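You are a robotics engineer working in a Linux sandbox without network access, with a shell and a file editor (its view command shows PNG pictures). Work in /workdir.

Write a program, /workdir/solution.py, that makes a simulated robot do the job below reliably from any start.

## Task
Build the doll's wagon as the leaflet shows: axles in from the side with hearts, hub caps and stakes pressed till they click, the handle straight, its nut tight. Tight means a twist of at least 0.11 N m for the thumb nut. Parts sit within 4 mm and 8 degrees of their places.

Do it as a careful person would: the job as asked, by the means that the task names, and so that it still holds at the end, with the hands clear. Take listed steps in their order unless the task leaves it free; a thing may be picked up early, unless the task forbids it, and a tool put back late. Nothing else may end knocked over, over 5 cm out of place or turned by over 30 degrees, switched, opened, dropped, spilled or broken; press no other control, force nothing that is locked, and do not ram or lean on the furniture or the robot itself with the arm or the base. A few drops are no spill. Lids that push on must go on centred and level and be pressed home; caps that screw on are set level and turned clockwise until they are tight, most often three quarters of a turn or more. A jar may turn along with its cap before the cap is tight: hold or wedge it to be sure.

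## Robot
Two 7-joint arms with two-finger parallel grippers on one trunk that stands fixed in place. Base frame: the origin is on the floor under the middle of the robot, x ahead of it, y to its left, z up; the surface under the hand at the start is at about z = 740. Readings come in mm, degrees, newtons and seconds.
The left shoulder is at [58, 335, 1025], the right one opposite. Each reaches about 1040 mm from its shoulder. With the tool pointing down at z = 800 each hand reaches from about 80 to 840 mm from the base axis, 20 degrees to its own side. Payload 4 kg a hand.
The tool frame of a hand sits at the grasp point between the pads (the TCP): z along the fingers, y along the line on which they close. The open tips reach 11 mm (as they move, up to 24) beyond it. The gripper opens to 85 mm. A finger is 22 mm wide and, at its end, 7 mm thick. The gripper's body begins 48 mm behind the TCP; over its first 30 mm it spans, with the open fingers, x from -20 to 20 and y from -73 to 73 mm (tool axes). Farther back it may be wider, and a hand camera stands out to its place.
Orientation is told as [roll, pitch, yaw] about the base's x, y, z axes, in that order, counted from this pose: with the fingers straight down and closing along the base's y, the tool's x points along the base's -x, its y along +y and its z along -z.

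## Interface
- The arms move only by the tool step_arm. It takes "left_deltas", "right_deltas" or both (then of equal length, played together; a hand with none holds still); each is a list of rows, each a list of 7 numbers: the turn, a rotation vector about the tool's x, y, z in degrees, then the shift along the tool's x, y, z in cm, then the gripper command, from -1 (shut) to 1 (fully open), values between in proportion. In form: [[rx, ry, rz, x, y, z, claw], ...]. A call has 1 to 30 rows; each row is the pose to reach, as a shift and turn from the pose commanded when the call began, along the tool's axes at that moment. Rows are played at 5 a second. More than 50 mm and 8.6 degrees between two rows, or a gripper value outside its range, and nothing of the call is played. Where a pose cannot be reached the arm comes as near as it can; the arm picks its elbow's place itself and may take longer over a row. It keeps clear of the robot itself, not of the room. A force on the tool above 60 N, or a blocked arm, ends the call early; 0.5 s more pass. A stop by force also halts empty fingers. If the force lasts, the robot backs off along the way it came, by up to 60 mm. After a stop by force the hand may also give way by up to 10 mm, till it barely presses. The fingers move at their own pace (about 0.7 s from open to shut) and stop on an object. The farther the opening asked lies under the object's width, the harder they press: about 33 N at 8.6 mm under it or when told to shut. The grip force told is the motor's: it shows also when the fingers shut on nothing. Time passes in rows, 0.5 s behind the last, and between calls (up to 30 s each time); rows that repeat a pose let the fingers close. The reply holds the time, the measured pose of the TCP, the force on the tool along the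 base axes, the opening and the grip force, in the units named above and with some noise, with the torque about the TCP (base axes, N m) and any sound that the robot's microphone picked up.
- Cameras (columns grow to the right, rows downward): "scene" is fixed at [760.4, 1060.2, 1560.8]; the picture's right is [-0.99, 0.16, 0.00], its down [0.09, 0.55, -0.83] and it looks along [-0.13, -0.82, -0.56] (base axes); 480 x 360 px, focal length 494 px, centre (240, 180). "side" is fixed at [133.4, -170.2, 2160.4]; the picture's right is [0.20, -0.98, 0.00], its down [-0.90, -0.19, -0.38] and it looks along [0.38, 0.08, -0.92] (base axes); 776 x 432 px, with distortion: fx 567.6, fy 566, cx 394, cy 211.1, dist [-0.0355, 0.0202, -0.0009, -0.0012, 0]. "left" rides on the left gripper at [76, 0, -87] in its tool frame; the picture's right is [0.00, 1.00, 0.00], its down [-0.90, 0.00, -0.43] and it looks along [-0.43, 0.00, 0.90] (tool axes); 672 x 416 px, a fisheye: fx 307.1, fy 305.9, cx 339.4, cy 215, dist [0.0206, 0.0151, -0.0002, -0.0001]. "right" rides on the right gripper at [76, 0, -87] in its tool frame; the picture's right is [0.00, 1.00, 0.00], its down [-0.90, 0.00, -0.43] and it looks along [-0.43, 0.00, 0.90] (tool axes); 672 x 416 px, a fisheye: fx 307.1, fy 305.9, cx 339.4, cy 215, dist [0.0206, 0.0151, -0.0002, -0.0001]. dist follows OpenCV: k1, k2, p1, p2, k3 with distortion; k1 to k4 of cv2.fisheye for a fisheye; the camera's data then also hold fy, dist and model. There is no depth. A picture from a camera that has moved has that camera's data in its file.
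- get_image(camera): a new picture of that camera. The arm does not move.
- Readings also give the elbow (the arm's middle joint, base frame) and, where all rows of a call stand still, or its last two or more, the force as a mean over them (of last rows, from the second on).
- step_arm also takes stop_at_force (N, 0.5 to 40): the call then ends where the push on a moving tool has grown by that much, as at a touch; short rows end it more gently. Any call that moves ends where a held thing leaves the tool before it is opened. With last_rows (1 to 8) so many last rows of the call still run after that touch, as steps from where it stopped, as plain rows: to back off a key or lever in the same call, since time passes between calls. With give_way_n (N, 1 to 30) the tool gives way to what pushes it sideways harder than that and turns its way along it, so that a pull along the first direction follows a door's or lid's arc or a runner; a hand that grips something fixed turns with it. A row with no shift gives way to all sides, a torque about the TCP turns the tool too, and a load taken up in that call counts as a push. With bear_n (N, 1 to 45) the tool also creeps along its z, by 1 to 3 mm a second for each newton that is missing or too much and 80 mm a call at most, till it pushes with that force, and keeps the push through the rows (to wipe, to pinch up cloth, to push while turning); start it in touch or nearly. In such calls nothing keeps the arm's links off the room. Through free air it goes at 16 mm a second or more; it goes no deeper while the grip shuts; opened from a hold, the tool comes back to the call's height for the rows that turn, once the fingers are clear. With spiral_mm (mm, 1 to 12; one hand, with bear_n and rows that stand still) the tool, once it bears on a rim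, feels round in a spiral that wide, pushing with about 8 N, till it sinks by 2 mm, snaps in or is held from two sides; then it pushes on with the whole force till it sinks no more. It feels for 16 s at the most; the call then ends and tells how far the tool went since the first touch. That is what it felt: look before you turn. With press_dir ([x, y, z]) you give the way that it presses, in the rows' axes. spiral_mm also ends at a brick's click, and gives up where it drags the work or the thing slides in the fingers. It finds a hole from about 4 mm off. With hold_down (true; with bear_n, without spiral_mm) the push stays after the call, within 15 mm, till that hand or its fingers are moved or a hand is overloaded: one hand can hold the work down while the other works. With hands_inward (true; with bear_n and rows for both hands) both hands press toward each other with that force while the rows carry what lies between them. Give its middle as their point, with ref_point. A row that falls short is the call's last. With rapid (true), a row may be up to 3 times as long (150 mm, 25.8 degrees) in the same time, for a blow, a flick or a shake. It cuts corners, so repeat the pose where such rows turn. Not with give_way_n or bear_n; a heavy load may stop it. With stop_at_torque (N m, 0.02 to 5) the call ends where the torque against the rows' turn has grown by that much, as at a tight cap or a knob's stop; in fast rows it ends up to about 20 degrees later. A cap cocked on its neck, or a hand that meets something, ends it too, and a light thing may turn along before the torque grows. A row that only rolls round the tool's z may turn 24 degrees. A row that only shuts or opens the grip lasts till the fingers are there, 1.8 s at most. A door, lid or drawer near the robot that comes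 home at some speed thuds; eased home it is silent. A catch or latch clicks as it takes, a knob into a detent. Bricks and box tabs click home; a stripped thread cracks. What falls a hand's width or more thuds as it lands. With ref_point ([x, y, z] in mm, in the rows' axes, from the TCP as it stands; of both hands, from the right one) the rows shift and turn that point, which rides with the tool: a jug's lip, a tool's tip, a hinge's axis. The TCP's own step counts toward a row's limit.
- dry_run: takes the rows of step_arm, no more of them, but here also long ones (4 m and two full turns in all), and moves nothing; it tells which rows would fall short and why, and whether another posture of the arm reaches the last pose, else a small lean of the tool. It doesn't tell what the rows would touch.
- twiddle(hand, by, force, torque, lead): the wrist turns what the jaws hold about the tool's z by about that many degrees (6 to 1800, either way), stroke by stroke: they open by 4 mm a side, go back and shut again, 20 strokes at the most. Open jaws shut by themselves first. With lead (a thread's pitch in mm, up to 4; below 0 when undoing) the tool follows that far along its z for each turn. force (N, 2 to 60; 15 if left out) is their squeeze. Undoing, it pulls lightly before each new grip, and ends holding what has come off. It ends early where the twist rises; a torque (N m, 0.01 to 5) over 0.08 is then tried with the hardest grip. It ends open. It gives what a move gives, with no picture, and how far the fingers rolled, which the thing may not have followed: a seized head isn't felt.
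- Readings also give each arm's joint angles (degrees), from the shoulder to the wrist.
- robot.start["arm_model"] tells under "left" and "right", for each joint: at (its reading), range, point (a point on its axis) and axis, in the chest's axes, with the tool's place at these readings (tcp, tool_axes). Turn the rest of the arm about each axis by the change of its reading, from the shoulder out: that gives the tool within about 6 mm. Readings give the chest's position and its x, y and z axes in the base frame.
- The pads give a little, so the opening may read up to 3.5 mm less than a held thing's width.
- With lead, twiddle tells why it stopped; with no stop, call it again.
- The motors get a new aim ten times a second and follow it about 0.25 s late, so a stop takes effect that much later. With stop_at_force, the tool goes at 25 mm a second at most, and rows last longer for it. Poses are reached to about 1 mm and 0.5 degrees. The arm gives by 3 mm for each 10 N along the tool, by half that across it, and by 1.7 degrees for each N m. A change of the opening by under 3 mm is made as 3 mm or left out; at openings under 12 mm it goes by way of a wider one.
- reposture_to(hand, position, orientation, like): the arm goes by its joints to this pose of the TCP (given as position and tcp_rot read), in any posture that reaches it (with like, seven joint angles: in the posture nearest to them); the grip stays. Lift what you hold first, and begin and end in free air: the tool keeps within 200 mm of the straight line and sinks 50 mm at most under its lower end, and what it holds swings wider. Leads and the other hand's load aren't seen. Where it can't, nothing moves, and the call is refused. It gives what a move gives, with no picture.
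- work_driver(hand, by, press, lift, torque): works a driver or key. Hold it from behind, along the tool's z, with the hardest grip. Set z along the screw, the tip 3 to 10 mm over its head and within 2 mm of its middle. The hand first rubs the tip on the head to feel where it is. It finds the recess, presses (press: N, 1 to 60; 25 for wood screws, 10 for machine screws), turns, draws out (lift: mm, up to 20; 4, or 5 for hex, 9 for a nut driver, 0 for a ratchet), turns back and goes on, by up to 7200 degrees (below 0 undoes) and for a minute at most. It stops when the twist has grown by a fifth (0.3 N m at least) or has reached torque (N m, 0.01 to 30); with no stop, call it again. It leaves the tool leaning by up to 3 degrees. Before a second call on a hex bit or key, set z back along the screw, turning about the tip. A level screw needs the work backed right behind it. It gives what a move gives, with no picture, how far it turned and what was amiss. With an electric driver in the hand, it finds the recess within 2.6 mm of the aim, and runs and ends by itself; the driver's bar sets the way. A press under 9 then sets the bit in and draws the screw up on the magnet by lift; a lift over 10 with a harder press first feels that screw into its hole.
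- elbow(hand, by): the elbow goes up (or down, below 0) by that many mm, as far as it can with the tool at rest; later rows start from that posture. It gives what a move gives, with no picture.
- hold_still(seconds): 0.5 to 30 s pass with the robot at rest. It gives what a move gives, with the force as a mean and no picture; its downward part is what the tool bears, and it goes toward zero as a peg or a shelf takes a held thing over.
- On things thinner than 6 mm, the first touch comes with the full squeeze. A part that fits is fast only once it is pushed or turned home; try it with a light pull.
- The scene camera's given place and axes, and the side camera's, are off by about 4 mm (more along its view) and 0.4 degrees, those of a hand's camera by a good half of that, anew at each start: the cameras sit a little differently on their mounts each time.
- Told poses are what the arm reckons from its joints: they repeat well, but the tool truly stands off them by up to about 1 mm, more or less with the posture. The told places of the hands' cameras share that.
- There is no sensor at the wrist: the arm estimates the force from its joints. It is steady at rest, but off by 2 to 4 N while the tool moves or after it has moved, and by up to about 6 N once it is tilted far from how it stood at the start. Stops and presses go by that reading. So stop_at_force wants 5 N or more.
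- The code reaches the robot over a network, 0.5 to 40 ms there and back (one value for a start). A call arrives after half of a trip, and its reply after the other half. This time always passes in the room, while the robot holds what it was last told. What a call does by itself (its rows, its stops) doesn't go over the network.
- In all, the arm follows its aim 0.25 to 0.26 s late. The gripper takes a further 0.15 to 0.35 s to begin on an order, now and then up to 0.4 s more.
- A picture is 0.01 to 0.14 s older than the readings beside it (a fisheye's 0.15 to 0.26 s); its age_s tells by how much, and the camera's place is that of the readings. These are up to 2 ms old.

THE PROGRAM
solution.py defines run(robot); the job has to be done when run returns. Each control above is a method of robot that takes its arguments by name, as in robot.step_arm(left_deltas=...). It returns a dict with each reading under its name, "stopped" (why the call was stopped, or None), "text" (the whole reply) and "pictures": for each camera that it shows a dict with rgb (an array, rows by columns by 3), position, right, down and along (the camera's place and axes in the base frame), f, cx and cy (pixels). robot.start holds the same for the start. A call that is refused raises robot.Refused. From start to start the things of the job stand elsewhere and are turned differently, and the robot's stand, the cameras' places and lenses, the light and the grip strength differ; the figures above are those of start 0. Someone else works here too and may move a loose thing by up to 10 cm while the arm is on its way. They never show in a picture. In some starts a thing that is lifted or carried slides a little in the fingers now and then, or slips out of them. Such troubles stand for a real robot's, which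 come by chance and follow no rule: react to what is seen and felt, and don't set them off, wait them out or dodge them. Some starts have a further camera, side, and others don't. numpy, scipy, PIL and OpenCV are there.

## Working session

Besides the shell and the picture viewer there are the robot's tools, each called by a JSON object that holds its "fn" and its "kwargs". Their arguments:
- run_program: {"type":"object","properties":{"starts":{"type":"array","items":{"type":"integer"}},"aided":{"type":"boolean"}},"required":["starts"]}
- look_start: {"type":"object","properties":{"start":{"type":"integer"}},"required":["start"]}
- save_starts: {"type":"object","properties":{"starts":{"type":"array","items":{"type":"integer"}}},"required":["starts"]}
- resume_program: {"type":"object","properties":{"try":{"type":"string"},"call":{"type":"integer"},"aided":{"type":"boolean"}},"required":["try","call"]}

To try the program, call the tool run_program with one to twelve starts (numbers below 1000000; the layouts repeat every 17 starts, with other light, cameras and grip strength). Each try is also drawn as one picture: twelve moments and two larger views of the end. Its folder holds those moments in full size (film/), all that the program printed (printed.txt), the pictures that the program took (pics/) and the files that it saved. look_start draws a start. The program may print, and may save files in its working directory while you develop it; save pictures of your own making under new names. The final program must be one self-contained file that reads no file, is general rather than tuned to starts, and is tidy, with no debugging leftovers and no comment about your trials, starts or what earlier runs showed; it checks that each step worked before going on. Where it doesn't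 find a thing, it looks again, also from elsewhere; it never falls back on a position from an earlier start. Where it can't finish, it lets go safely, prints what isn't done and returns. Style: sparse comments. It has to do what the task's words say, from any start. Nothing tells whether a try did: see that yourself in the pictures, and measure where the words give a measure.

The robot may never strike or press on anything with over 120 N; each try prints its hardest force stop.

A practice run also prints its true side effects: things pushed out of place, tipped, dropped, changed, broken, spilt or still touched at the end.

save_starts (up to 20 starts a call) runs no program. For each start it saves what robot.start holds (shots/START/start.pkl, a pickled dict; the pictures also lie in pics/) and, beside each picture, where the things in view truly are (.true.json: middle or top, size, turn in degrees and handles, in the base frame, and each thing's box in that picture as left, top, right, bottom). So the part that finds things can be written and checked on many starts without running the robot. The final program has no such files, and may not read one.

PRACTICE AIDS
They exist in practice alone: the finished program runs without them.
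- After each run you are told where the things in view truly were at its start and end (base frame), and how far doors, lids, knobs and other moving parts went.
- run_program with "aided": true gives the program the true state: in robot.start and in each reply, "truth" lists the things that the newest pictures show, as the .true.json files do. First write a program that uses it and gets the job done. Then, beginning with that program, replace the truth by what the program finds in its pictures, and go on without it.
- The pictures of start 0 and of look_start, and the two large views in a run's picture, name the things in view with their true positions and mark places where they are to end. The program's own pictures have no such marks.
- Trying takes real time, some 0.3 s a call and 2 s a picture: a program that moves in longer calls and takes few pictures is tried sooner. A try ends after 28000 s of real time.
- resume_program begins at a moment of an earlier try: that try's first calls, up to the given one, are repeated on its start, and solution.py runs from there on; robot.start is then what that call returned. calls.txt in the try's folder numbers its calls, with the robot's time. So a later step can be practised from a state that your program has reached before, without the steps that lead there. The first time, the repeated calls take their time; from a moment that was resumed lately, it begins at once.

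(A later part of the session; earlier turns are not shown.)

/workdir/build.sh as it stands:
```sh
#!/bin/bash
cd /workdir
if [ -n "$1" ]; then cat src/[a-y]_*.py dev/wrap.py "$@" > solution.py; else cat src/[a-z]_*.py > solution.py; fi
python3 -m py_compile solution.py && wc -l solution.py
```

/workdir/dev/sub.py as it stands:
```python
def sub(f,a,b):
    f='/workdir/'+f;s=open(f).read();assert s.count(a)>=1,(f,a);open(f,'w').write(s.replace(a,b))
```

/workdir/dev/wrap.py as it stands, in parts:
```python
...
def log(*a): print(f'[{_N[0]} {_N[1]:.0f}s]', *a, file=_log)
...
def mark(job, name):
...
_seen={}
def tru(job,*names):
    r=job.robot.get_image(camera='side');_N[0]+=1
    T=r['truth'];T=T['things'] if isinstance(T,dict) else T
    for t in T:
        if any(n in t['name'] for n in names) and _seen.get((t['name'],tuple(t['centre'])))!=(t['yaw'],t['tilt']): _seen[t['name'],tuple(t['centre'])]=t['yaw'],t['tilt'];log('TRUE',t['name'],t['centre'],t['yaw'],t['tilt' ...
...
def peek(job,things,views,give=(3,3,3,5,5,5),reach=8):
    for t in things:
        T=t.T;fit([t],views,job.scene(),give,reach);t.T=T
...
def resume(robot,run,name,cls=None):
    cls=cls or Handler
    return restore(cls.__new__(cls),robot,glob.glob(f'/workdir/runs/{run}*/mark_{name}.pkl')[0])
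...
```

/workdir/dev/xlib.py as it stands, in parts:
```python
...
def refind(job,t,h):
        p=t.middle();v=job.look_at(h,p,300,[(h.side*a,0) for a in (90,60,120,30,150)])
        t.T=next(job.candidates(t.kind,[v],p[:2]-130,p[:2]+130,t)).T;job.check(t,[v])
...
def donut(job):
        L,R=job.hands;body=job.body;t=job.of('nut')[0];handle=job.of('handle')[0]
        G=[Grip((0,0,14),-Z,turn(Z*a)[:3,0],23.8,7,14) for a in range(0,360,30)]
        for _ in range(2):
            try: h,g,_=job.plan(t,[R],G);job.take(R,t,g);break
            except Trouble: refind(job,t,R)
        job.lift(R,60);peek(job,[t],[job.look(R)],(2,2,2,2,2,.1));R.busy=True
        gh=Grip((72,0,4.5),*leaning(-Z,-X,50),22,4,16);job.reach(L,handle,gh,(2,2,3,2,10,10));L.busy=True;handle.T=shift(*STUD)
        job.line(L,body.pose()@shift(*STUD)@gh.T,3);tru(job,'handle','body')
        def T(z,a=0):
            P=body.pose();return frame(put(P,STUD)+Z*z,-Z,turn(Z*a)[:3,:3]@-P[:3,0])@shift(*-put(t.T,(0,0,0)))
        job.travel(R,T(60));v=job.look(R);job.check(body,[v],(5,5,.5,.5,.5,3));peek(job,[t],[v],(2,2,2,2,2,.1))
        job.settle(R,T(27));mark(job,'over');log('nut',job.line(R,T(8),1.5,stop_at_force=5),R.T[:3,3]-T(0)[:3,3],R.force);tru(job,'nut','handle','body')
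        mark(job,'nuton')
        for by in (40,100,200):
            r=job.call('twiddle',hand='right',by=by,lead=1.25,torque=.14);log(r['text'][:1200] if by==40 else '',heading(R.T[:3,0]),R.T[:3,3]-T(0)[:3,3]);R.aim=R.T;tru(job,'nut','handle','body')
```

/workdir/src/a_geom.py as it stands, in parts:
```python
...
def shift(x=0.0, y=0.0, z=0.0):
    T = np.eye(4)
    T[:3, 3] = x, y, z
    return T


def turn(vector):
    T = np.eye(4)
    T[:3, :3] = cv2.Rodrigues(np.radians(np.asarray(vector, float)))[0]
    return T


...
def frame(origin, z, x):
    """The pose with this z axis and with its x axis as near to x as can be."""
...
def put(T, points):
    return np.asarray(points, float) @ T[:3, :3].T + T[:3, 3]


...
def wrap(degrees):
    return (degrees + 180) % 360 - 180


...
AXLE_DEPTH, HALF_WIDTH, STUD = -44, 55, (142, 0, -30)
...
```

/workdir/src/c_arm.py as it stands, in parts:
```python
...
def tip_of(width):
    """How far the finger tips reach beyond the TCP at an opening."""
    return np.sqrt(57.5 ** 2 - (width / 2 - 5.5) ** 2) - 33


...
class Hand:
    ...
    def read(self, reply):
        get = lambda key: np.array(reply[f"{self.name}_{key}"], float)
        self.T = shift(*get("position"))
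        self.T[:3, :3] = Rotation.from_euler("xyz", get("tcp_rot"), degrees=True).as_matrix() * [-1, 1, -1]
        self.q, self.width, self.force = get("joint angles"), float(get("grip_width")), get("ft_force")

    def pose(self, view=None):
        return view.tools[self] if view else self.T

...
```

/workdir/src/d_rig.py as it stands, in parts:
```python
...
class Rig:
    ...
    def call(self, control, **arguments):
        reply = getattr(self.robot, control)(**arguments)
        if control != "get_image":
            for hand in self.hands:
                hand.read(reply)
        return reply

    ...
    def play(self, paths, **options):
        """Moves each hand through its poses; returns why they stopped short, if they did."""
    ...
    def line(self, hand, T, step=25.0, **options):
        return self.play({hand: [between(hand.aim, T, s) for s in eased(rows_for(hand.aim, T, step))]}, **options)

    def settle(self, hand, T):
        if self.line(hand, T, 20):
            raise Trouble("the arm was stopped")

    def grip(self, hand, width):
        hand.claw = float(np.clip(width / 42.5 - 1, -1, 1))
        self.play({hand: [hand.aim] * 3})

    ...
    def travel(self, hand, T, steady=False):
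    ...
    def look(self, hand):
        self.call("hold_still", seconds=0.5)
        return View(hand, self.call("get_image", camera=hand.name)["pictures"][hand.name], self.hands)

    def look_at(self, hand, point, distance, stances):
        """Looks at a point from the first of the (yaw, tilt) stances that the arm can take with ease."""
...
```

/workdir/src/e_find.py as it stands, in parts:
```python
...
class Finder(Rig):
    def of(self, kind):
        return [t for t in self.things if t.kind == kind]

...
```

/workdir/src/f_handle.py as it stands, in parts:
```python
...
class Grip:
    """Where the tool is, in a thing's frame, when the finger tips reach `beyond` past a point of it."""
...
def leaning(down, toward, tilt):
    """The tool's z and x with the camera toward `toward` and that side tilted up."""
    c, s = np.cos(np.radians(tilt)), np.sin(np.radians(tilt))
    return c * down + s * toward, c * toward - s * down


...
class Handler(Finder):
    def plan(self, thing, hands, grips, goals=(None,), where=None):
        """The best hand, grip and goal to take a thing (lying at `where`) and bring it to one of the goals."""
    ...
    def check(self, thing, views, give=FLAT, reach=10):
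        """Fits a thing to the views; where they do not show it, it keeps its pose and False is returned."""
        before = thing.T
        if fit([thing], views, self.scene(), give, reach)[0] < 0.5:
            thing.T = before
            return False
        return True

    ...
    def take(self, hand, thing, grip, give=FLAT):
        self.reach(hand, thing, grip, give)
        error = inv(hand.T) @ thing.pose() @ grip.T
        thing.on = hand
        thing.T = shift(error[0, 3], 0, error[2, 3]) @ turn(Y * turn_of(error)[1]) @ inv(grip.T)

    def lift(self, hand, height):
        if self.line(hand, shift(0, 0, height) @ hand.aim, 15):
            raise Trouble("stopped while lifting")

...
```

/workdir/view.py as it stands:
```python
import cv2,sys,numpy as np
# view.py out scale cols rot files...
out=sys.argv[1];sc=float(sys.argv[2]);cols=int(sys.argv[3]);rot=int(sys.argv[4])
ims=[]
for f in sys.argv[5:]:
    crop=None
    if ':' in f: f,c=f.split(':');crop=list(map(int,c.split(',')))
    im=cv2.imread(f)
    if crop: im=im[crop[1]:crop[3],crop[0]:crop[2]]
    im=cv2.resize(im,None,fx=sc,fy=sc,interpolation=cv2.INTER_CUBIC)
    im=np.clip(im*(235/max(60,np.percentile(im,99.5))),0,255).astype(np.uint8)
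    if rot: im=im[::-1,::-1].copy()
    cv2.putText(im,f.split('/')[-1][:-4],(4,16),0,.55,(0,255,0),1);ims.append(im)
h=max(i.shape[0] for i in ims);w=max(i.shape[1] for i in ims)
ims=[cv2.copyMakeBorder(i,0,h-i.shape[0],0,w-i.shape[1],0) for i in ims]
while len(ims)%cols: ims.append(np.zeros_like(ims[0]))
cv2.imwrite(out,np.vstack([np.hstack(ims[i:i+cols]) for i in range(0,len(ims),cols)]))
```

View /workdir/v/a.png

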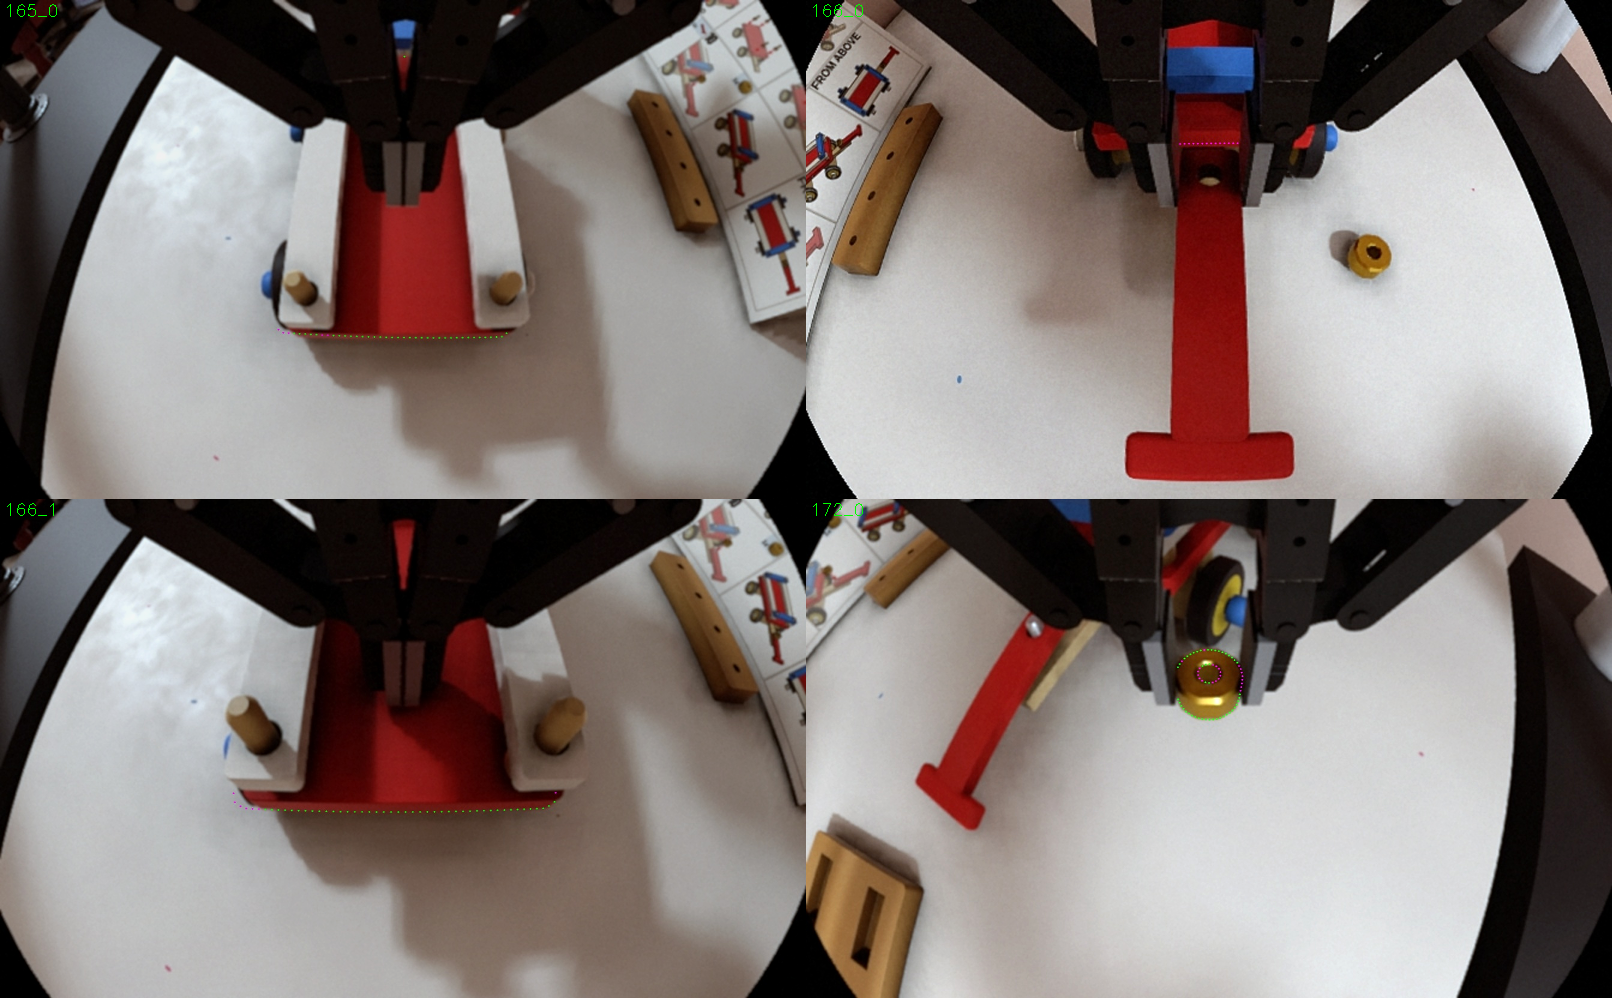

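```bash
cd /workdir && python3 - <<'E'
exec(open('dev/sub.py').read())
sub('dev/xlib.py',"gh=Grip((72,0,4.5),*leaning(-Z,-X,50),22,4,16);","gh=Grip((94,0,4.5),*leaning(-Z,-X,40),48,9,16);")
sub('dev/xlib.py',"        for _ in range(2):\n            try: h,g,_","        v=job.look_at(R,put(body.pose(),(90,0,0)),230,[(-a,0) for a in (90,60,120)]);job.check(body,[v],(9,9,1,.5,.5,5));job.check(handle,[v],(1,1,3,2,10,10))\n        for _ in range(2):\n            try: h,g,_")
sub('dev/xlib.py',"job.check(body,[v],(5,5,.5,.5,.5,3));peek(job,[t],[v],(2,2,2,2,2,.1))","peek(job,[body],[v,job.look(L)],(3,3,.5,.5,.5,2));peek(job,[t],[v],(2,2,2,2,2,.1))")
E
cat > dev/x4.py <<'E'
@guarded
def run(robot):
        job=resume(robot,'030','handle');L,R=job.hands;body=job.body
        donut(job)
E
./build.sh dev/xlib.py dev/x4.py
```

```text
1263 solution.py
```

{"fn": "resume_program", "kwargs": {"try": "030_start0", "call": 911, "aided": true}}

```text
start 0: the program ran to its end; ended at 1624 s after 53 calls; force stops 0; side effects: wg handle is still touched; wg end is still touched; picture: runs/031_start0/film.png
truly, at the start (base frame, mm): doll wagon body middle [614.0, -65.0, 768.0], turned 93.0 degrees; wagon axle middle [657.0, 260.0, 761.0], turned -174.0 degrees; wagon wheel middle [468.0, 244.0, 774.0], turned -74.0 degrees; wagon wheel middle [491.0, 168.0, 774.0], turned -74.0 degrees; wagon axle middle [701.0, 264.0, 761.0], turned -174.0 degrees; wagon wheel middle [522.0, 260.0, 774.0], turned -74.0 degrees; wagon wheel middle [544.0, 183.0, 774.0], turned -74.0 degrees; long side rail middle [481.0, -10.0, 745.0], turned 82.0 degrees; short end rail middle [764.0, -351.0, 745.0], turned 170.0 degrees; long side rail middle [535.0, -422.0, 745.0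], turned 41.0 degrees; short end rail middle [796.0, -465.0, 745.0], turned 66.0 degrees; wagon handle middle [627.0, -285.0, 744.0], turned -21.0 degrees; hub cap middle [792.0, 281.0, 746.0], turned -40.0 degrees; hub cap middle [789.0, 204.0, 746.0], turned 96.0 degrees; corner stake middle [659.0, 120.0, 748.0], turned -23.0 degrees; corner stake middle [495.0, -133.0, 748.0], turned -82.0 degrees
truly, at the end (base frame, mm): doll wagon body middle [478.0, -123.0, 782.0], turned 92.0 degrees; wagon axle middle [482.0, -221.0, 767.0], turned 91.0 degrees; wagon wheel middle [541.0, -96.0, 768.0], turned -88.0 degrees; wagon wheel middle [545.0, -220.0, 768.0], turned -89.0 degrees; wagon axle middle [478.0, -98.0, 767.0], turned 92.0 degrees; wagon wheel middle [415.0, -100.0, 768.0], turned -88.0 degrees; wagon wheel middle [417.0, -222.0, 768.0], turned -89.0 degrees; long side rail middle [438.0, -160.0, 827.0], turned 92.0 degrees; short end rail middle [478.0, -73.0, 837.0], turned -178.0 degrees; long side rail middle [522.0, -158.0, 827.0], turned 92.0 degrees; short end rail middle [796.0, -465.0, 745.0], turned 66.0 degrees; wagon handle middle [472.0, 26.0, 784.0], turned 93.0 degrees; hub cap middle [399.0, -100.0, 767.0], turned -88.0 degrees; corner stake middle [435.0, -73.0, 826.0], turned 36.0 degrees; corner stake middle [524.0, -245.0, 826.0], turned -180.0 degrees; corner stake middle [519.0, -71.0, 826.0], turned 179.0 degrees
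```

```bash
cd /workdir && ./lg 031 "" 500 | grep -v "hold_\|step_\|repos\|^left_\|^right_\|^chest" | head -80
```

```text
[917 1494s] fit#169 body on - q=0.74 moved [ 3.4 0.7 -0.1] [-0.1 0. 1.8] at [ 481.2 -126. 781.2]
[917 1494s] fit#170 handle on body q=0.92 moved [-3.5 -2.4 0.1] [ 0.3 15.5 -2. ] at [475.1 21.4 783. ]
[921 1500s] fit#171 nut on - q=0.00 moved [0. 0. 0.] [ 0. 0. -0.] at [349.9 -0.1 747.1]
[924 1503s] fit#172 nut on - q=1.00 moved [-0.8 0.4 -0. ] [-0. 0. -0.3] at [379.2 -23.6 747.1]
[928 1507s] fit#173 nut on - q=0.89 moved [ 0.3 -0.8 0. ] [-0. -0. -1.1] at [379.5 -24.4 747.1]
[935 1517s] fit#174 nut on right q=0.73 moved [ 0.2 0.5 -0.1] [ 0.3 -1.6 -0. ] at [379.9 -24.2 806.9]
[941 1532s] fit#175 handle on body q=0.97 moved [-2.2 0.4 -1.8] [-0.1 -3.8 0.1] at [474.8 19.1 781.2]
[947 1541s] TRUE doll wagon body [480.0, -124.0, 782.0] 93.0 0
[947 1541s] TRUE wagon handle [472.0, 25.0, 785.0] 93.0 0
[955 1556s] fit#176 body on - q=0.74 moved [-1.5 2.9 -0.2] [-1. -0.1 -0.3] at [ 479.7 -123.1 781. ]
[955 1556s] fit#177 nut on right q=0.74 moved [ 0.9 0.9 -1.5] [ 1.2 -2.1 -0.1] at [474.2 -21.4 846.9]
[956 1557s] MARK over real 88
[957 1561s] nut None [ 0.1 1.6 10.6] [-0.2 1.6 5.3]
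[958 1561s] TRUE doll wagon body [479.0, -124.0, 784.0] 92.0 5
[958 1561s] TRUE wagon handle [472.0, 25.0, 784.0] 93.0 0
[958 1561s] MARK nuton real 92
[959 1566s] twidd r 0 [475. -19.8 818.4] w 37.6 F [ 0.7 -0.3 -0.1] {'by': 40, 'lead': 1.25, 'torque': 0.14} {'fingers rolled': 40.0, 'strokes': 1} 
[959 1566s] time: 1566.5
fingers rolled: 40.0
strokes: 1 -126.50000000000001 [-0.1 0. 8.1]
[960 1566s] TRUE doll wagon body [479.0, -123.0, 782.0] 92.0 0
[960 1566s] TRUE wagon handle [472.0, 26.0, 784.0] 93.0 0
[961 1595s] twidd r 0 [474.5 -19.1 821. ] w 36.4 F [ 0.4 1.5 -0.5] {'by': 100, 'lead': 1.25, 'torque': 0.14} {'fingers rolled': 100.0, 'strokes': 3} 
[961 1595s] -168.2 [-0.6 0.7 10.7]
[963 1624s] twidd r 0 [475.6 -18.6 820.8] w 37.2 F [ 0. 0.6 -0.3] {'by': 200, 'lead': 1.25, 'torque': 0.14} {'fingers rolled': 200.0, 'strokes': 3} 
[963 1624s] -8.300000000000024 [ 0.5 1.2 10.5]
[964 1624s] TRUE doll wagon body [478.0, -123.0, 782.0] 92.0 0
```

```bash
cd /workdir && grep -A22 "^\[959.*time" runs/031*/log.txt | cut -c1-200; cat > dev/x4.py <<'E'
@guarded
def run(robot):
        job=resume(robot,'031','nuton');L,R=job.hands;body=job.body;t=job.of('nut')[0]
        job.grip(R,32);job.look(L);job.look(R);tru(job,'body','handle')
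        A=shift(0,0,9)@R.aim;job.line(R,A@turn(Z*-35),10)
        for i in range(14):
            job.grip(R,0);w=R.width
            s=job.play({R:[A@shift(0,0,.25*k/10)@turn(Z*(-35+7*k)) for k in range(1,11)]},stop_at_torque=.2)
            log(i,w,R.T[:3,3]-A[:3,3],R.force,job.reply['right_ft_torque'],job.reply['left_ft_torque'],s,job.reply.get('heard'))
            if s: break
            job.grip(R,32);A=A@shift(0,0,.25);job.play({R:[A@turn(Z*(35-17.5*k)) for k in range(1,5)]})
            if i%4==0: job.look(L);tru(job,'body','handle')
        job.look(L);mark(job,'turned')
E
./build.sh dev/xlib.py dev/x4.py
```

```text
[959 1566s] time: 1566.5
left_position: [469.4, 81.9, 792.0]
left_tcp_rot: [-0.1, 40.3, 93.2]
left_ft_force: [-0.3, 2.6, 0.1]
left_mean force: [-0.23, 2.43, 0.2]
left_ft_torque: [-0.34, -0.3, 0.15]
left_grip_width: 47.9
left_finger_force: 32.4
left_joint angles: [-9.5, 47.8, -23.4, 115.3, -62.7, 25.6, 139.9]
left_elbow: [364.9, 386.9, 1309.0]
right_position: [475.0, -19.8, 818.4]
right_tcp_rot: [-0.1, -0.1, 53.5]
right_ft_force: [0.7, -0.3, -0.1]
right_mean force: [0.39, -0.02, 1.04]
right_ft_torque: [0.09, 0.15, -0.06]
right_grip_width: 37.6
right_finger_force: 0.1
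right_joint angles: [46.8, 42.7, 16.7, 89.9, -14.8, 49.5, -151.1]
right_elbow: [260.1, -124.9, 1333.1]
chest position: [-0.1, -0.2, 1024.7]
chest axes: [[1.0, 0.0, 0.0], [0.0, 1.0, 0.0], [0.0, 0.0, 1.0]]
fingers rolled: 40.0
strokes: 1 -126.50000000000001 [-0.1  0.   8.1]
1272 solution.py
```

{"fn": "resume_program", "kwargs": {"try": "031_start0", "call": 958, "aided": true}}

```text
start 0: the program ran to its end; ended at 1587 s after 22 calls; force stops 0; side effects: wg handle is still touched; wg nut is still touched; picture: runs/032_start0/film.png
truly, at the start (base frame, mm): doll wagon body middle [614.0, -65.0, 768.0], turned 93.0 degrees; wagon axle middle [657.0, 260.0, 761.0], turned -174.0 degrees; wagon wheel middle [468.0, 244.0, 774.0], turned -74.0 degrees; wagon wheel middle [491.0, 168.0, 774.0], turned -74.0 degrees; wagon axle middle [701.0, 264.0, 761.0], turned -174.0 degrees; wagon wheel middle [522.0, 260.0, 774.0], turned -74.0 degrees; wagon wheel middle [544.0, 183.0, 774.0], turned -74.0 degrees; long side rail middle [481.0, -10.0, 745.0], turned 82.0 degrees; short end rail middle [764.0, -351.0, 745.0], turned 170.0 degrees; long side rail middle [535.0, -422.0, 745.0], turned 41.0 degrees; short end rail middle [796.0, -465.0, 745.0], turned 66.0 degrees; wagon handle middle [627.0, -285.0, 744.0], turned -21.0 degrees; hub cap middle [792.0, 281.0, 746.0], turned -40.0 degrees; hub cap middle [789.0, 204.0, 746.0], turned 96.0 degrees; corner stake middle [659.0, 120.0, 748.0], turned -23.0 degrees; corner stake middle [495.0, -133.0, 748.0], turned -82.0 degrees
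truly, at the end (base frame, mm): doll wagon body middle [479.0, -124.0, 782.0], turned 92.0 degrees; wagon wheel middle [541.0, -97.0, 768.0], turned -88.0 degrees; wagon wheel middle [546.0, -219.0, 768.0], turned -88.0 degrees; wagon axle middle [479.0, -99.0, 767.0], turned 92.0 degrees; wagon wheel middle [416.0, -101.0, 768.0], turned -88.0 degrees; wagon wheel middle [418.0, -223.0, 768.0], turned -88.0 degrees; long side rail middle [438.0, -161.0, 827.0], turned 92.0 degrees; short end rail middle [476.0, -74.0, 837.0], turned -178.0 degrees; long side rail middle [522.0, -159.0, 827.0], turned 92.0 degrees; short end rail middle [796.0, -465.0, 745.0], turned 66.0 degrees; wagon handle middle [472.0, 25.0, 784.0], turned 93.0 degrees; hub cap middle [404.0, -223.0, 767.0], turned 92.0 degrees; hub cap middle [400.0, -101.0, 767.0], turned -88.0 degrees; corner stake middle [435.0, -74.0, 826.0], turned 36.0 degrees; corner stake middle [519.0, -71.0, 826.0], turned 179.0 degrees; thumb nut middle [475.0, -20.0, 802.0], turned -162.0 degrees
```

```bash
cd /workdir && ./lg 032 "" 300 | grep -v "hold_\|step_\|repos\|^left_\|^right_\|^chest" | head -80; python3 view.py v/a.png 1 3 0 $(ls runs/032_start0/pics/*_left.png | tail -6)
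```

```text
[964 1565s] TRUE doll wagon body [479.0, -124.0, 782.0] 92.0 0
[964 1565s] TRUE wagon handle [472.0, 25.0, 784.0] 93.0 0
[967 1572s] 0 24.8 [ 0. -0.2 0.2] [ 0.6 0.8 -0.1] [-0.21, 0.08, -0.14] [-0.33, -0.3, 0.17] None None
[974 1580s] 1 24.8 [-0.1 -0.4 0. ] [ 0.6 0.6 -0.3] [-0.13, 0.23, 0.02] [-0.32, -0.25, 0.23] None None
[978 1586s] 2 24.5 [ 0.3 -0.1 0.2] [ 0. 0.3 -0.2] [-0.04, 0.11, -0.05] [-0.3, -0.28, 0.17] stopped in row 6 (right hand): the torque grew by the amount asked; the commanded pose is now the measured one None
[980 1587s] MARK turned real 67
```

View /workdir/v/a.png

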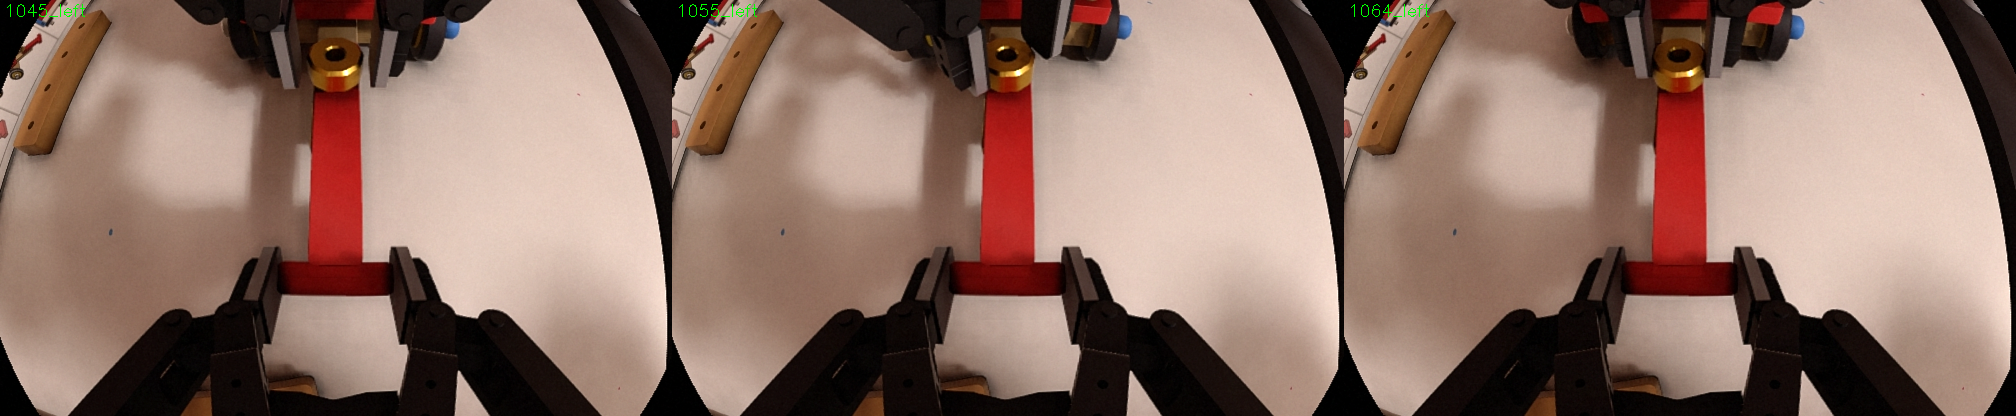

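```bash
cd /workdir && python3 - <<'E'
exec(open('dev/sub.py').read())
sub('dev/wrap.py',"def tru(job,*names):\n    r=job.robot.get_image(camera='side')","def tru(job,*names,camera='side'):\n    r=job.robot.get_image(camera=camera)")
E
cat > dev/x4.py <<'E'
@guarded
def run(robot):
        job=resume(robot,'031','nuton');L,R=job.hands;body=job.body;t=job.of('nut')[0]
        job.grip(R,32);tru(job,'body','handle','nut',camera='left')
        A=shift(0,0,9)@R.aim;job.line(R,A@turn(Z*-35),10)
        for i in range(26):
            job.grip(R,0);w=R.width;m0=job.reply['right_ft_torque'][2];l0=job.reply['left_ft_force'][0]
            s=job.play({R:[A@shift(0,0,.25*k/7)@turn(Z*(-35+10*k)) for k in range(1,8)]})
            m1=job.reply['right_ft_torque'][2];l1=job.reply['left_ft_force'][0];f=R.force;hd=job.reply.get('heard')
            job.grip(R,32);log(i,w,R.T[:3,3]-A[:3,3],f,'tz',m0,m1,job.reply['right_ft_torque'][2],'lx',l0,l1,job.reply['left_ft_force'][0],s,hd)
            A=A@shift(0,0,.25);job.play({R:[A@turn(Z*(35-17.5*k)) for k in range(1,5)]})
            tru(job,'nut','body',camera='left')
        job.look(L);mark(job,'turned')
E
./build.sh dev/xlib.py dev/x4.py
```

```text
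1272 solution.py
```

{"fn": "resume_program", "kwargs": {"try": "031_start0", "call": 958, "aided": true}}

```text
start 0: the program ran to its end; ended at 1734 s after 135 calls; force stops 0; side effects: wg handle is still touched; picture: runs/033_start0/film.png
truly, at the start (base frame, mm): doll wagon body middle [614.0, -65.0, 768.0], turned 93.0 degrees; wagon axle middle [657.0, 260.0, 761.0], turned -174.0 degrees; wagon wheel middle [468.0, 244.0, 774.0], turned -74.0 degrees; wagon wheel middle [491.0, 168.0, 774.0], turned -74.0 degrees; wagon axle middle [701.0, 264.0, 761.0], turned -174.0 degrees; wagon wheel middle [522.0, 260.0, 774.0], turned -74.0 degrees; wagon wheel middle [544.0, 183.0, 774.0], turned -74.0 degrees; long side rail middle [481.0, -10.0, 745.0], turned 82.0 degrees; short end rail middle [764.0, -351.0, 745.0], turned 170.0 degrees; long side rail middle [535.0, -422.0, 745.0], turned 41.0 degrees; short end rail middle [796.0, -465.0, 745.0], turned 66.0 degrees; wagon handle middle [627.0, -285.0, 744.0], turned -21.0 degrees; hub cap middle [792.0, 281.0, 746.0], turned -40.0 degrees; hub cap middle [789.0, 204.0, 746.0], turned 96.0 degrees; corner stake middle [659.0, 120.0, 748.0], turned -23.0 degrees; corner stake middle [495.0, -133.0, 748.0], turned -82.0 degrees
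truly, at the end (base frame, mm): doll wagon body middle [477.0, -123.0, 782.0], turned 91.0 degrees; wagon axle middle [482.0, -221.0, 767.0], turned 91.0 degrees; wagon wheel middle [540.0, -97.0, 768.0], turned -89.0 degrees; wagon wheel middle [544.0, -220.0, 768.0], turned -89.0 degrees; wagon axle middle [478.0, -98.0, 767.0], turned 91.0 degrees; wagon wheel middle [414.0, -99.0, 768.0], turned -89.0 degrees; long side rail middle [436.0, -160.0, 827.0], turned 91.0 degrees; short end rail middle [475.0, -73.0, 837.0], turned -179.0 degrees; long side rail middle [519.0, -159.0, 827.0], turned 91.0 degrees; short end rail middle [796.0, -465.0, 745.0], turned 66.0 degrees; wagon handle middle [472.0, 25.0, 784.0], turned 93.0 degrees; hub cap middle [399.0, -100.0, 767.0], turned -89.0 degrees; corner stake middle [434.0, -73.0, 826.0], turned 35.0 degrees; corner stake middle [521.0, -246.0, 826.0], turned 180.0 degrees; corner stake middle [518.0, -72.0, 826.0], turned 178.0 degrees; corner stake middle [437.0, -247.0, 826.0], turned -82.0 degrees
```

```bash
cd /workdir && ./lg 033 "" 300 | grep -v "hold_\|step_\|repos\|^left_\|^right_\|^chest" | cut -d']' -f2- | head -80
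```

```text
 TRUE doll wagon body [479.0, -124.0, 782.0] 92.0 0
 TRUE wagon handle [472.0, 25.0, 784.0] 93.0 0
 TRUE thumb nut [475.0, -20.0, 803.0] 15.0 0
 0 24.8 [ 0.1 -0.2 0.2] [-0.5 -0.3 -1.1] tz -0.13 0.09 0.1 lx -0.6 -1.0 -1.1 None None
 TRUE thumb nut [475.0, -20.0, 803.0] -55.0 0
 1 24.8 [ 0.1 0. -0.1] [-0.3 -0.3 0. ] tz 0.17 0.01 0.01 lx -1.0 -0.5 -0.7 None None
 TRUE thumb nut [475.0, -20.0, 803.0] -125.0 0
 2 24.5 [ 0. 0.3 -0.3] [ 1.2 -0.6 0. ] tz -0.01 -0.01 -0.02 lx -0.5 -0.8 -0.9 None None
 TRUE thumb nut [475.0, -20.0, 802.0] 165.0 0
 3 24.8 [0. 0.4 0. ] [ 0.3 -0.4 0.2] tz -0.01 -0.04 -0.06 lx -0.6 -0.9 -0.9 None None
 TRUE doll wagon body [478.0, -124.0, 782.0] 92.0 0
 TRUE thumb nut [475.0, -20.0, 802.0] 95.0 0
 4 24.8 [-0.1 0.2 -0.1] [-0.7 0.2 0.5] tz 0.16 0.02 0.04 lx -0.9 -0.8 -0.9 None None
 TRUE thumb nut [475.0, -20.0, 802.0] 24.0 0
 5 24.0 [-0.1 0.5 0.1] [-0.6 0. 0.1] tz 0.02 -0.07 -0.06 lx -0.4 -0.4 -0.4 None None
 TRUE thumb nut [475.0, -20.0, 802.0] -46.0 0
 6 24.8 [0. 0.2 0.2] [-0.6 -0.7 0.5] tz 0.12 0.14 0.15 lx -0.5 -0.6 -0.6 None None
 TRUE thumb nut [475.0, -20.0, 801.0] -116.0 0
 7 24.8 [0.1 0.3 0.1] [ 0.5 0. -0.8] tz 0.05 0.17 0.18 lx -0.6 -0.7 -0.6 None None
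 TRUE thumb nut [475.0, -20.0, 801.0] 174.0 0
 8 24.0 [-0.1 0.5 0.3] [0. 0.4 0. ] tz 0.04 -0.01 0.01 lx -0.5 -0.6 -0.6 None None
 TRUE thumb nut [475.0, -20.0, 801.0] 104.0 0
 9 24.8 [0. 0.3 0.4] [-0.8 0.1 0.7] tz 0.06 -0.15 -0.14 lx -0.7 -0.4 -0.7 None None
 TRUE doll wagon body [478.0, -123.0, 782.0] 92.0 0
 TRUE thumb nut [475.0, -20.0, 801.0] 34.0 0
 10 24.8 [0.1 0.2 0.4] [ 0.1 -0.1 -0.3] tz 0.05 -0.04 -0.07 lx -0.5 -0.4 -0.5 None None
 TRUE doll wagon body [478.0, -124.0, 782.0] 91.0 0
 TRUE thumb nut [475.0, -20.0, 800.0] -37.0 0
 11 24.0 [0.2 0. 0.4] [-0.8 -1.5 -0.6] tz 0.0 -0.02 0.01 lx -0.5 0.0 -0.5 None None
 TRUE thumb nut [475.0, -20.0, 800.0] -107.0 0
 12 24.8 [0.1 0.2 0.2] [-0.7 0.1 -1. ] tz -0.01 -0.05 -0.07 lx -0.3 -0.5 -0.6 None None
 TRUE doll wagon body [477.0, -124.0, 782.0] 91.0 0
 TRUE thumb nut [475.0, -20.0, 800.0] -177.0 0
 13 24.8 [-0.1 0.1 0.1] [-0.8 0.3 -0.2] tz 0.13 0.11 0.13 lx -1.0 -1.4 -1.6 None None
 TRUE thumb nut [475.0, -20.0, 800.0] 113.0 0
 14 24.0 [-0.1 0.3 0.3] [-0.4 -0.5 -0.1] tz 0.01 -0.08 -0.07 lx -1.9 -1.7 -1.7 None None
 TRUE thumb nut [475.0, -20.0, 799.0] 43.0 0
 15 24.8 [ 0. -0.3 0.5] [ 0.9 -0.6 -0.4] tz 0.05 0.05 0.03 lx -1.7 -1.4 -1.4 None None
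 TRUE thumb nut [475.0, -20.0, 799.0] -26.0 0
 16 24.8 [0.2 0. 0.6] [-0.3 0.5 -0.8] tz 0.05 -0.05 -0.04 lx -1.6 -1.5 -1.7 None None
 TRUE thumb nut [475.0, -20.0, 799.0] -97.0 0
 17 24.0 [-0.1 0.2 0.1] [0.1 0.1 0.8] tz 0.09 -0.13 -0.12 lx -2.0 -1.7 -1.7 None None
 TRUE thumb nut [475.0, -20.0, 799.0] -167.0 0
 18 24.8 [0. 0.3 0.7] [-0.1 -0.6 0.6] tz 0.06 0.14 0.13 lx -1.7 -1.3 -1.5 None None
 TRUE doll wagon body [477.0, -123.0, 782.0] 91.0 0
 TRUE thumb nut [475.0, -19.0, 799.0] 123.0 0
 19 24.8 [ 0.1 -0.1 0.3] [-0.2 0.2 0.1] tz 0.21 0.02 0.01 lx -1.5 -1.3 -1.6 None None
 TRUE thumb nut [475.0, -20.0, 798.0] 53.0 0
 20 24.0 [-0.2 -0.2 0.3] [-0.4 0.1 0.7] tz -0.16 0.28 0.28 lx -1.2 -1.0 -1.2 None None
 TRUE thumb nut [475.0, -20.0, 798.0] -17.0 0
 21 24.8 [-0.1 0. 0.1] [-0.9 0.3 -0.2] tz 0.12 0.01 -0.02 lx -1.2 -0.7 -0.9 None None
 TRUE thumb nut [475.0, -19.0, 798.0] -86.0 0
 22 24.8 [-0.3 0.1 0.1] [-0.8 -0.2 -0.6] tz -0.17 0.08 0.09 lx -0.8 -1.1 -1.1 None None
 TRUE thumb nut [475.0, -19.0, 798.0] -156.0 0
 23 24.0 [-0.1 0.5 0.2] [-0.4 -0.6 -1.3] tz 0.09 -0.04 -0.05 lx -1.1 -0.8 -1.0 None None
 TRUE thumb nut [475.0, -19.0, 797.0] 134.0 0
 24 24.8 [-0.1 0.5 0.3] [ 0.4 0.4 -1.1] tz 0.19 -0.03 -0.04 lx -1.2 -1.4 -1.3 None None
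 TRUE thumb nut [475.0, -19.0, 797.0] 64.0 0
 25 24.8 [-0.4 0.1 0.8] [-0.2 0.8 -0.1] tz 0.09 -0.16 -0.13 lx -1.4 -0.9 -0.9 None None
 TRUE thumb nut [475.0, -19.0, 797.0] -7.0 0
 MARK turned real 179
```

```bash
cd /workdir && grep MARK runs/033*/log.txt; python3 - <<'E'
exec(open('dev/sub.py').read())
sub('dev/x4.py',"'031','nuton'","'033','turned'")
sub('dev/x4.py',"A=shift(0,0,9)@R.aim;job.line(R,A@turn(Z*-35),10)","A=R.aim@turn(Z*35)")
sub('dev/x4.py',"range(26)","range(9)")
sub('dev/x4.py',"tru(job,'nut','body',camera","tru(job,'nut','body','handle',camera")
E
./build.sh dev/xlib.py dev/x4.py
```

```text
[1093 1734s] MARK turned real 179
1272 solution.py
```

{"fn": "resume_program", "kwargs": {"try": "033_start0", "call": 1093, "aided": true}}

```text
start 0: the program ran to its end; ended at 1795 s after 49 calls; force stops 0; side effects: wg handle is still touched; picture: runs/034_start0/film.png
truly, at the start (base frame, mm): doll wagon body middle [614.0, -65.0, 768.0], turned 93.0 degrees; wagon axle middle [657.0, 260.0, 761.0], turned -174.0 degrees; wagon wheel middle [468.0, 244.0, 774.0], turned -74.0 degrees; wagon wheel middle [491.0, 168.0, 774.0], turned -74.0 degrees; wagon axle middle [701.0, 264.0, 761.0], turned -174.0 degrees; wagon wheel middle [522.0, 260.0, 774.0], turned -74.0 degrees; wagon wheel middle [544.0, 183.0, 774.0], turned -74.0 degrees; long side rail middle [481.0, -10.0, 745.0], turned 82.0 degrees; short end rail middle [764.0, -351.0, 745.0], turned 170.0 degrees; long side rail middle [535.0, -422.0, 745.0], turned 41.0 degrees; short end rail middle [796.0, -465.0, 745.0], turned 66.0 degrees; wagon handle middle [627.0, -285.0, 744.0], turned -21.0 degrees; hub cap middle [792.0, 281.0, 746.0], turned -40.0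 degrees; hub cap middle [789.0, 204.0, 746.0], turned 96.0 degrees; corner stake middle [659.0, 120.0, 748.0], turned -23.0 degrees; corner stake middle [495.0, -133.0, 748.0], turned -82.0 degrees
truly, at the end (base frame, mm): doll wagon body middle [476.0, -124.0, 782.0], turned 91.0 degrees; wagon wheel middle [540.0, -97.0, 768.0], turned -89.0 degrees; wagon wheel middle [543.0, -220.0, 768.0], turned -89.0 degrees; wagon axle middle [477.0, -98.0, 767.0], turned 91.0 degrees; wagon wheel middle [414.0, -99.0, 768.0], turned -89.0 degrees; long side rail middle [435.0, -160.0, 827.0], turned 91.0 degrees; short end rail middle [475.0, -73.0, 837.0], turned -180.0 degrees; long side rail middle [518.0, -160.0, 827.0], turned 91.0 degrees; short end rail middle [796.0, -465.0, 745.0], turned 66.0 degrees; wagon handle middle [472.0, 25.0, 784.0], turned 93.0 degrees; hub cap middle [398.0, -99.0, 767.0], turned -89.0 degrees; corner stake middle [434.0, -73.0, 826.0], turned 35.0 degrees; corner stake middle [520.0, -246.0, 826.0], turned 179.0 degrees; corner stake middle [518.0, -72.0, 826.0], turned 178.0 degrees; corner stake middle [436.0, -247.0, 826.0], turned -82.0 degrees; thumb nut middle [475.0, -20.0, 795.0], turned -101.0 degrees
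```

```bash
cd /workdir && ./lg 034 "" 300 | grep -v "hold_\|step_\|repos\|^left_\|^right_\|^chest" | cut -d']' -f2- | head -80
```

```text
 TRUE doll wagon body [477.0, -123.0, 782.0] 91.0 0
 TRUE wagon handle [472.0, 25.0, 784.0] 93.0 0
 TRUE thumb nut [475.0, -19.0, 797.0] -7.0 0
 0 24.0 [0.3 0.3 0.8] [ 0.4 -0.3 0.3] tz 0.0 0.07 0.1 lx -0.9 -0.6 -0.7 None None
 TRUE thumb nut [475.0, -19.0, 797.0] -77.0 0
 1 24.8 [-0.1 0.2 0.1] [-0.7 0.2 0.6] tz 0.01 0.14 0.16 lx -0.7 -1.1 -1.1 None None
 TRUE thumb nut [475.0, -19.0, 796.0] -147.0 0
 2 24.8 [-0.1 0.3 0.5] [-0.1 -0.4 -1.3] tz 0.06 0.0 0.01 lx -1.1 -0.9 -0.8 None None
 TRUE thumb nut [475.0, -19.0, 796.0] 143.0 0
 3 24.0 [-0.2 0.1 0.7] [-1.1 1.5 -0.6] tz 0.03 -0.04 -0.02 lx -0.6 -0.9 -0.7 None None
 TRUE doll wagon body [476.0, -124.0, 782.0] 91.0 0
 TRUE thumb nut [475.0, -20.0, 796.0] 73.0 0
 4 24.8 [0.1 0.2 0.3] [ 1. 0. -1.8] tz -0.03 -0.1 -0.1 lx -0.7 -0.7 -0.7 None None
 TRUE thumb nut [475.0, -19.0, 796.0] 3.0 0
 5 24.8 [0. 0.3 0.2] [-0.3 -0.1 0.9] tz -0.02 -0.01 -0.07 lx -0.8 -0.4 -0.7 None None
 TRUE doll wagon body [476.0, -123.0, 782.0] 91.0 0
 TRUE thumb nut [475.0, -19.0, 796.0] -57.0 0
 6 24.8 [-0.1 0.1 0.7] [-0.4 -0.2 0.4] tz 0.16 0.19 0.09 lx -0.8 -0.2 -0.5 None None
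 TRUE thumb nut [475.0, -19.0, 795.0] -89.0 0
 7 24.8 [-0.1 0.2 0.3] [0.9 1. 0.5] tz 0.08 0.13 0.05 lx -0.8 -0.6 -0.9 None None
 TRUE thumb nut [475.0, -19.0, 795.0] -95.0 0
 8 24.0 [-0.3 0.3 0.4] [-0.1 1.9 0.6] tz 0.1 0.32 0.06 lx -1.0 -0.1 -1.0 None None
 TRUE thumb nut [475.0, -20.0, 795.0] -101.0 0
 MARK turned real 250
```

```bash
cd /workdir && cat > dev/x4.py <<'E'
@guarded
def run(robot):
        job=resume(robot,'030','handle');L,R=job.hands;body=job.body;t=job.of('nut')[0];handle=job.of('handle')[0]
        G=[Grip((0,0,14),-Z,turn(Z*a)[:3,0],24.4,7,14) for a in range(0,360,30)]
        for _ in range(2):
            try: h,g,_=job.plan(t,[L],G);job.take(L,t,g);break
            except Trouble: refind(job,t,L)
        job.lift(L,60)
        v=job.look_at(R,put(body.pose(),(70,0,0)),250,[(-a,0) for a in (90,60,120)]);job.check(body,[v],(9,9,.5,.2,.2,5));job.check(handle,[v],(1,1,3,2,10,10))
        P=job.body.pose();job.grip(R,0);A=frame(put(P,(-20,0,tip_of(0))),-Z,-P[:3,0])
        job.travel(R,shift(0,0,55)@A);R.busy=True;job.settle(R,shift(0,0,4)@A);job.line(R,shift(0,0,-10)@A,2);log('hold',R.force)
        def T(z,a=0):
            P=body.pose();return frame(put(P,STUD)+Z*z,-Z,turn(Z*a)[:3,:3]@P[:3,0])@shift(*-put(t.T,(0,0,0)))
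        job.travel(L,T(60));v=job.look(L);peek(job,[t],[v],(2,2,2,2,2,.1));tru(job,'nut','handle','body',camera='left')
        job.settle(L,shift(2.5,0,0)@T(27));log('nut',job.line(L,shift(2.5,0,0)@T(12),1.5,stop_at_force=5),L.T[:3,3]-T(0)[:3,3],L.force);tru(job,'nut','handle','body',camera='left')
        job.play({L:[L.aim]*3},bear_n=8,spiral_mm=4);log(job.reply['text'][-250:]);L.aim=L.T;log(L.T[:3,3]-T(0)[:3,3]);tru(job,'nut','handle','body',camera='left')
        job.line(L,shift(0,0,2)@L.aim,2);A=L.aim;job.grip(L,32);job.line(L,A@turn(Z*-35),14);mark(job,'nuton')
        n=0
        for i in range(40):
            job.grip(L,0)
            s=job.play({L:[A@shift(0,0,.24*k/4)@turn(Z*(-35+17.5*k)) for k in range(1,5)]})
            m1=job.reply['left_ft_torque'][2];f=L.force
            job.grip(L,32);d=m1-job.reply['left_ft_torque'][2]
            A=A@shift(0,0,.24);job.play({L:[A@turn(Z*(35-17.5*k)) for k in range(1,5)]})
            if i%6==0 or d>.035: log(i,f,round(d,2),s);tru(job,'nut','body','handle',camera='left')
            n+=d>.05
            if n==4: break
        mark(job,'turned');r=job.call('twiddle',hand='left',by=60,lead=1.25,torque=.13);log(r['text'][-300:]);tru(job,'nut','body','handle',camera='left')
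E
./build.sh dev/xlib.py dev/x4.py
```

```text
1287 solution.py
```

{"fn": "resume_program", "kwargs": {"try": "030_start0", "call": 911, "aided": true}}

```text
start 0: the program ran to its end; ended at 1779 s after 184 calls; force stops 0; side effects: wg bed is still touched; picture: runs/035_start0/film.png
truly, at the start (base frame, mm): doll wagon body middle [614.0, -65.0, 768.0], turned 93.0 degrees; wagon axle middle [657.0, 260.0, 761.0], turned -174.0 degrees; wagon wheel middle [468.0, 244.0, 774.0], turned -74.0 degrees; wagon wheel middle [491.0, 168.0, 774.0], turned -74.0 degrees; wagon axle middle [701.0, 264.0, 761.0], turned -174.0 degrees; wagon wheel middle [522.0, 260.0, 774.0], turned -74.0 degrees; wagon wheel middle [544.0, 183.0, 774.0], turned -74.0 degrees; long side rail middle [481.0, -10.0, 745.0], turned 82.0 degrees; short end rail middle [764.0, -351.0, 745.0], turned 170.0 degrees; long side rail middle [535.0, -422.0, 745.0], turned 41.0 degrees; short end rail middle [796.0, -465.0, 745.0], turned 66.0 degrees; wagon handle middle [627.0, -285.0, 744.0], turned -21.0 degrees; hub cap middle [792.0, 281.0, 746.0], turned -40.0 degrees; hub cap middle [789.0, 204.0, 746.0], turned 96.0 degrees; corner stake middle [659.0, 120.0, 748.0], turned -23.0 degrees; corner stake middle [495.0, -133.0, 748.0], turned -82.0 degrees
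truly, at the end (base frame, mm): doll wagon body middle [481.0, -124.0, 782.0], turned 94.0 degrees; wagon wheel middle [541.0, -94.0, 768.0], turned -86.0 degrees; wagon wheel middle [551.0, -218.0, 768.0], turned -86.0 degrees; wagon axle middle [478.0, -98.0, 767.0], turned 94.0 degrees; wagon wheel middle [415.0, -103.0, 768.0], turned -86.0 degrees; wagon wheel middle [425.0, -228.0, 768.0], turned -86.0 degrees; long side rail middle [442.0, -164.0, 827.0], turned 95.0 degrees; short end rail middle [476.0, -74.0, 837.0], turned -175.0 degrees; long side rail middle [525.0, -156.0, 827.0], turned 94.0 degrees; short end rail middle [796.0, -465.0, 745.0], turned 66.0 degrees; wagon handle middle [481.0, 23.0, 784.0], turned 79.0 degrees; hub cap middle [410.0, -229.0, 767.0], turned 94.0 degrees; hub cap middle [400.0, -104.0, 767.0], turned -86.0 degrees; corner stake middle [532.0, -244.0, 826.0], turned -177.0 degrees; corner stake middle [519.0, -70.0, 826.0], turned -178.0 degrees; corner stake middle [448.0, -250.0, 826.0], turned -78.0 degrees
```

```bash
cd /workdir && ./lg 035 "" 250 | grep -v "hold_\|step_\|repos\|^left_\|^right_\|^chest" | cut -d']' -f2- | head -80
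```

```text
 fit#169 nut on - q=0.00 moved [0. 0. 0.] [ 0. 0. -0.] at [349.9 -0.1 747.1]
 fit#170 nut on - q=0.97 moved [-0.2 1.3 0. ] [-0. -0. -3.1] at [379.7 -24.8 747.1]
 fit#171 nut on - q=0.78 moved [0.3 0.2 0. ] [ 0. -0. -2.9] at [380. -24.6 747.1]
 fit#172 body on - q=0.74 moved [ 3.5 0.4 -0. ] [-0. 0. 1.8] at [ 481.2 -126.3 781.3]
 fit#173 handle on body q=0.93 moved [-2.3 -2.5 -1.5] [ 0.5 13.3 -1.9] at [475.2 22.3 781.7]
 hold [-3.8 -0.6 20.8]
 fit#174 nut on left q=0.62 moved [ 1.1 0.3 -0.5] [-0.2 -0.7 0. ] at [475. -19.4 846.6]
 TRUE doll wagon body [482.0, -126.0, 782.0] 93.0 0
 TRUE wagon handle [478.0, 21.0, 782.0] 89.0 11
 nut stopped in row 13 (left hand): FORCE
 TRUE wagon handle [478.0, 22.0, 782.0] 89.0 10
 .9, 1374.0]


 [-0.6 -2.8 14.2]
 TRUE doll wagon body [482.0, -128.0, 782.0] 94.0 2
 TRUE wagon handle [475.0, 19.0, 779.0] 91.0 12
 MARK nuton real 92
 0 [ 0.8 -0.6 1. ] -0.03 None
 TRUE doll wagon body [480.0, -128.0, 782.0] 95.0 0
 TRUE wagon handle [471.0, 19.0, 782.0] 89.0 10
 2 [ 0.1 -0.4 0.2] 0.07 None
 TRUE doll wagon body [481.0, -125.0, 782.0] 95.0 0
 TRUE wagon handle [475.0, 22.0, 783.0] 86.0 9
 6 [0.9 0.7 1.7] -0.02 None
 TRUE doll wagon body [481.0, -125.0, 782.0] 94.0 0
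 TRUE wagon handle [476.0, 23.0, 783.0] 85.0 8
 10 [-1.4 1.4 -0.9] 0.04 None
 TRUE doll wagon body [481.0, -124.0, 782.0] 94.0 0
 TRUE wagon handle [477.0, 23.0, 783.0] 84.0 7
 12 [0. 0.1 0.8] -0.04 None
 TRUE wagon handle [478.0, 24.0, 783.0] 83.0 6
 18 [-2.3 0.9 0.8] 0.0 None
 TRUE wagon handle [479.0, 24.0, 783.0] 81.0 4
 19 [-1.8 0.4 -0.5] 0.06 None
 TRUE wagon handle [480.0, 24.0, 783.0] 80.0 4
 24 [-0.2 1.4 1.4] 0.0 None
 TRUE wagon handle [480.0, 24.0, 784.0] 79.0 2
 28 [-0.7 -1.1 0.3] 0.06 None
 TRUE wagon handle [481.0, 24.0, 784.0] 78.0 1
 30 [-1.1 1.6 1.3] 0.16 None
 TRUE wagon handle [482.0, 24.0, 784.0] 78.0 0
 MARK turned real 301
 twidd l 0 [473.1 -20.4 815.8] w 37.2 F [-0.1 1.4 1.1] {'by': 60, 'lead': 1.25, 'torque': 0.13} {'fingers rolled': 2.0, 'strokes': 2} the twist at the wrist rose to the torque asked for
 26.5
fingers rolled: 2.0
strokes: 2
stopped: the twist at the wrist rose to the torque asked for
 TRUE wagon handle [481.0, 23.0, 784.0] 79.0 0
```

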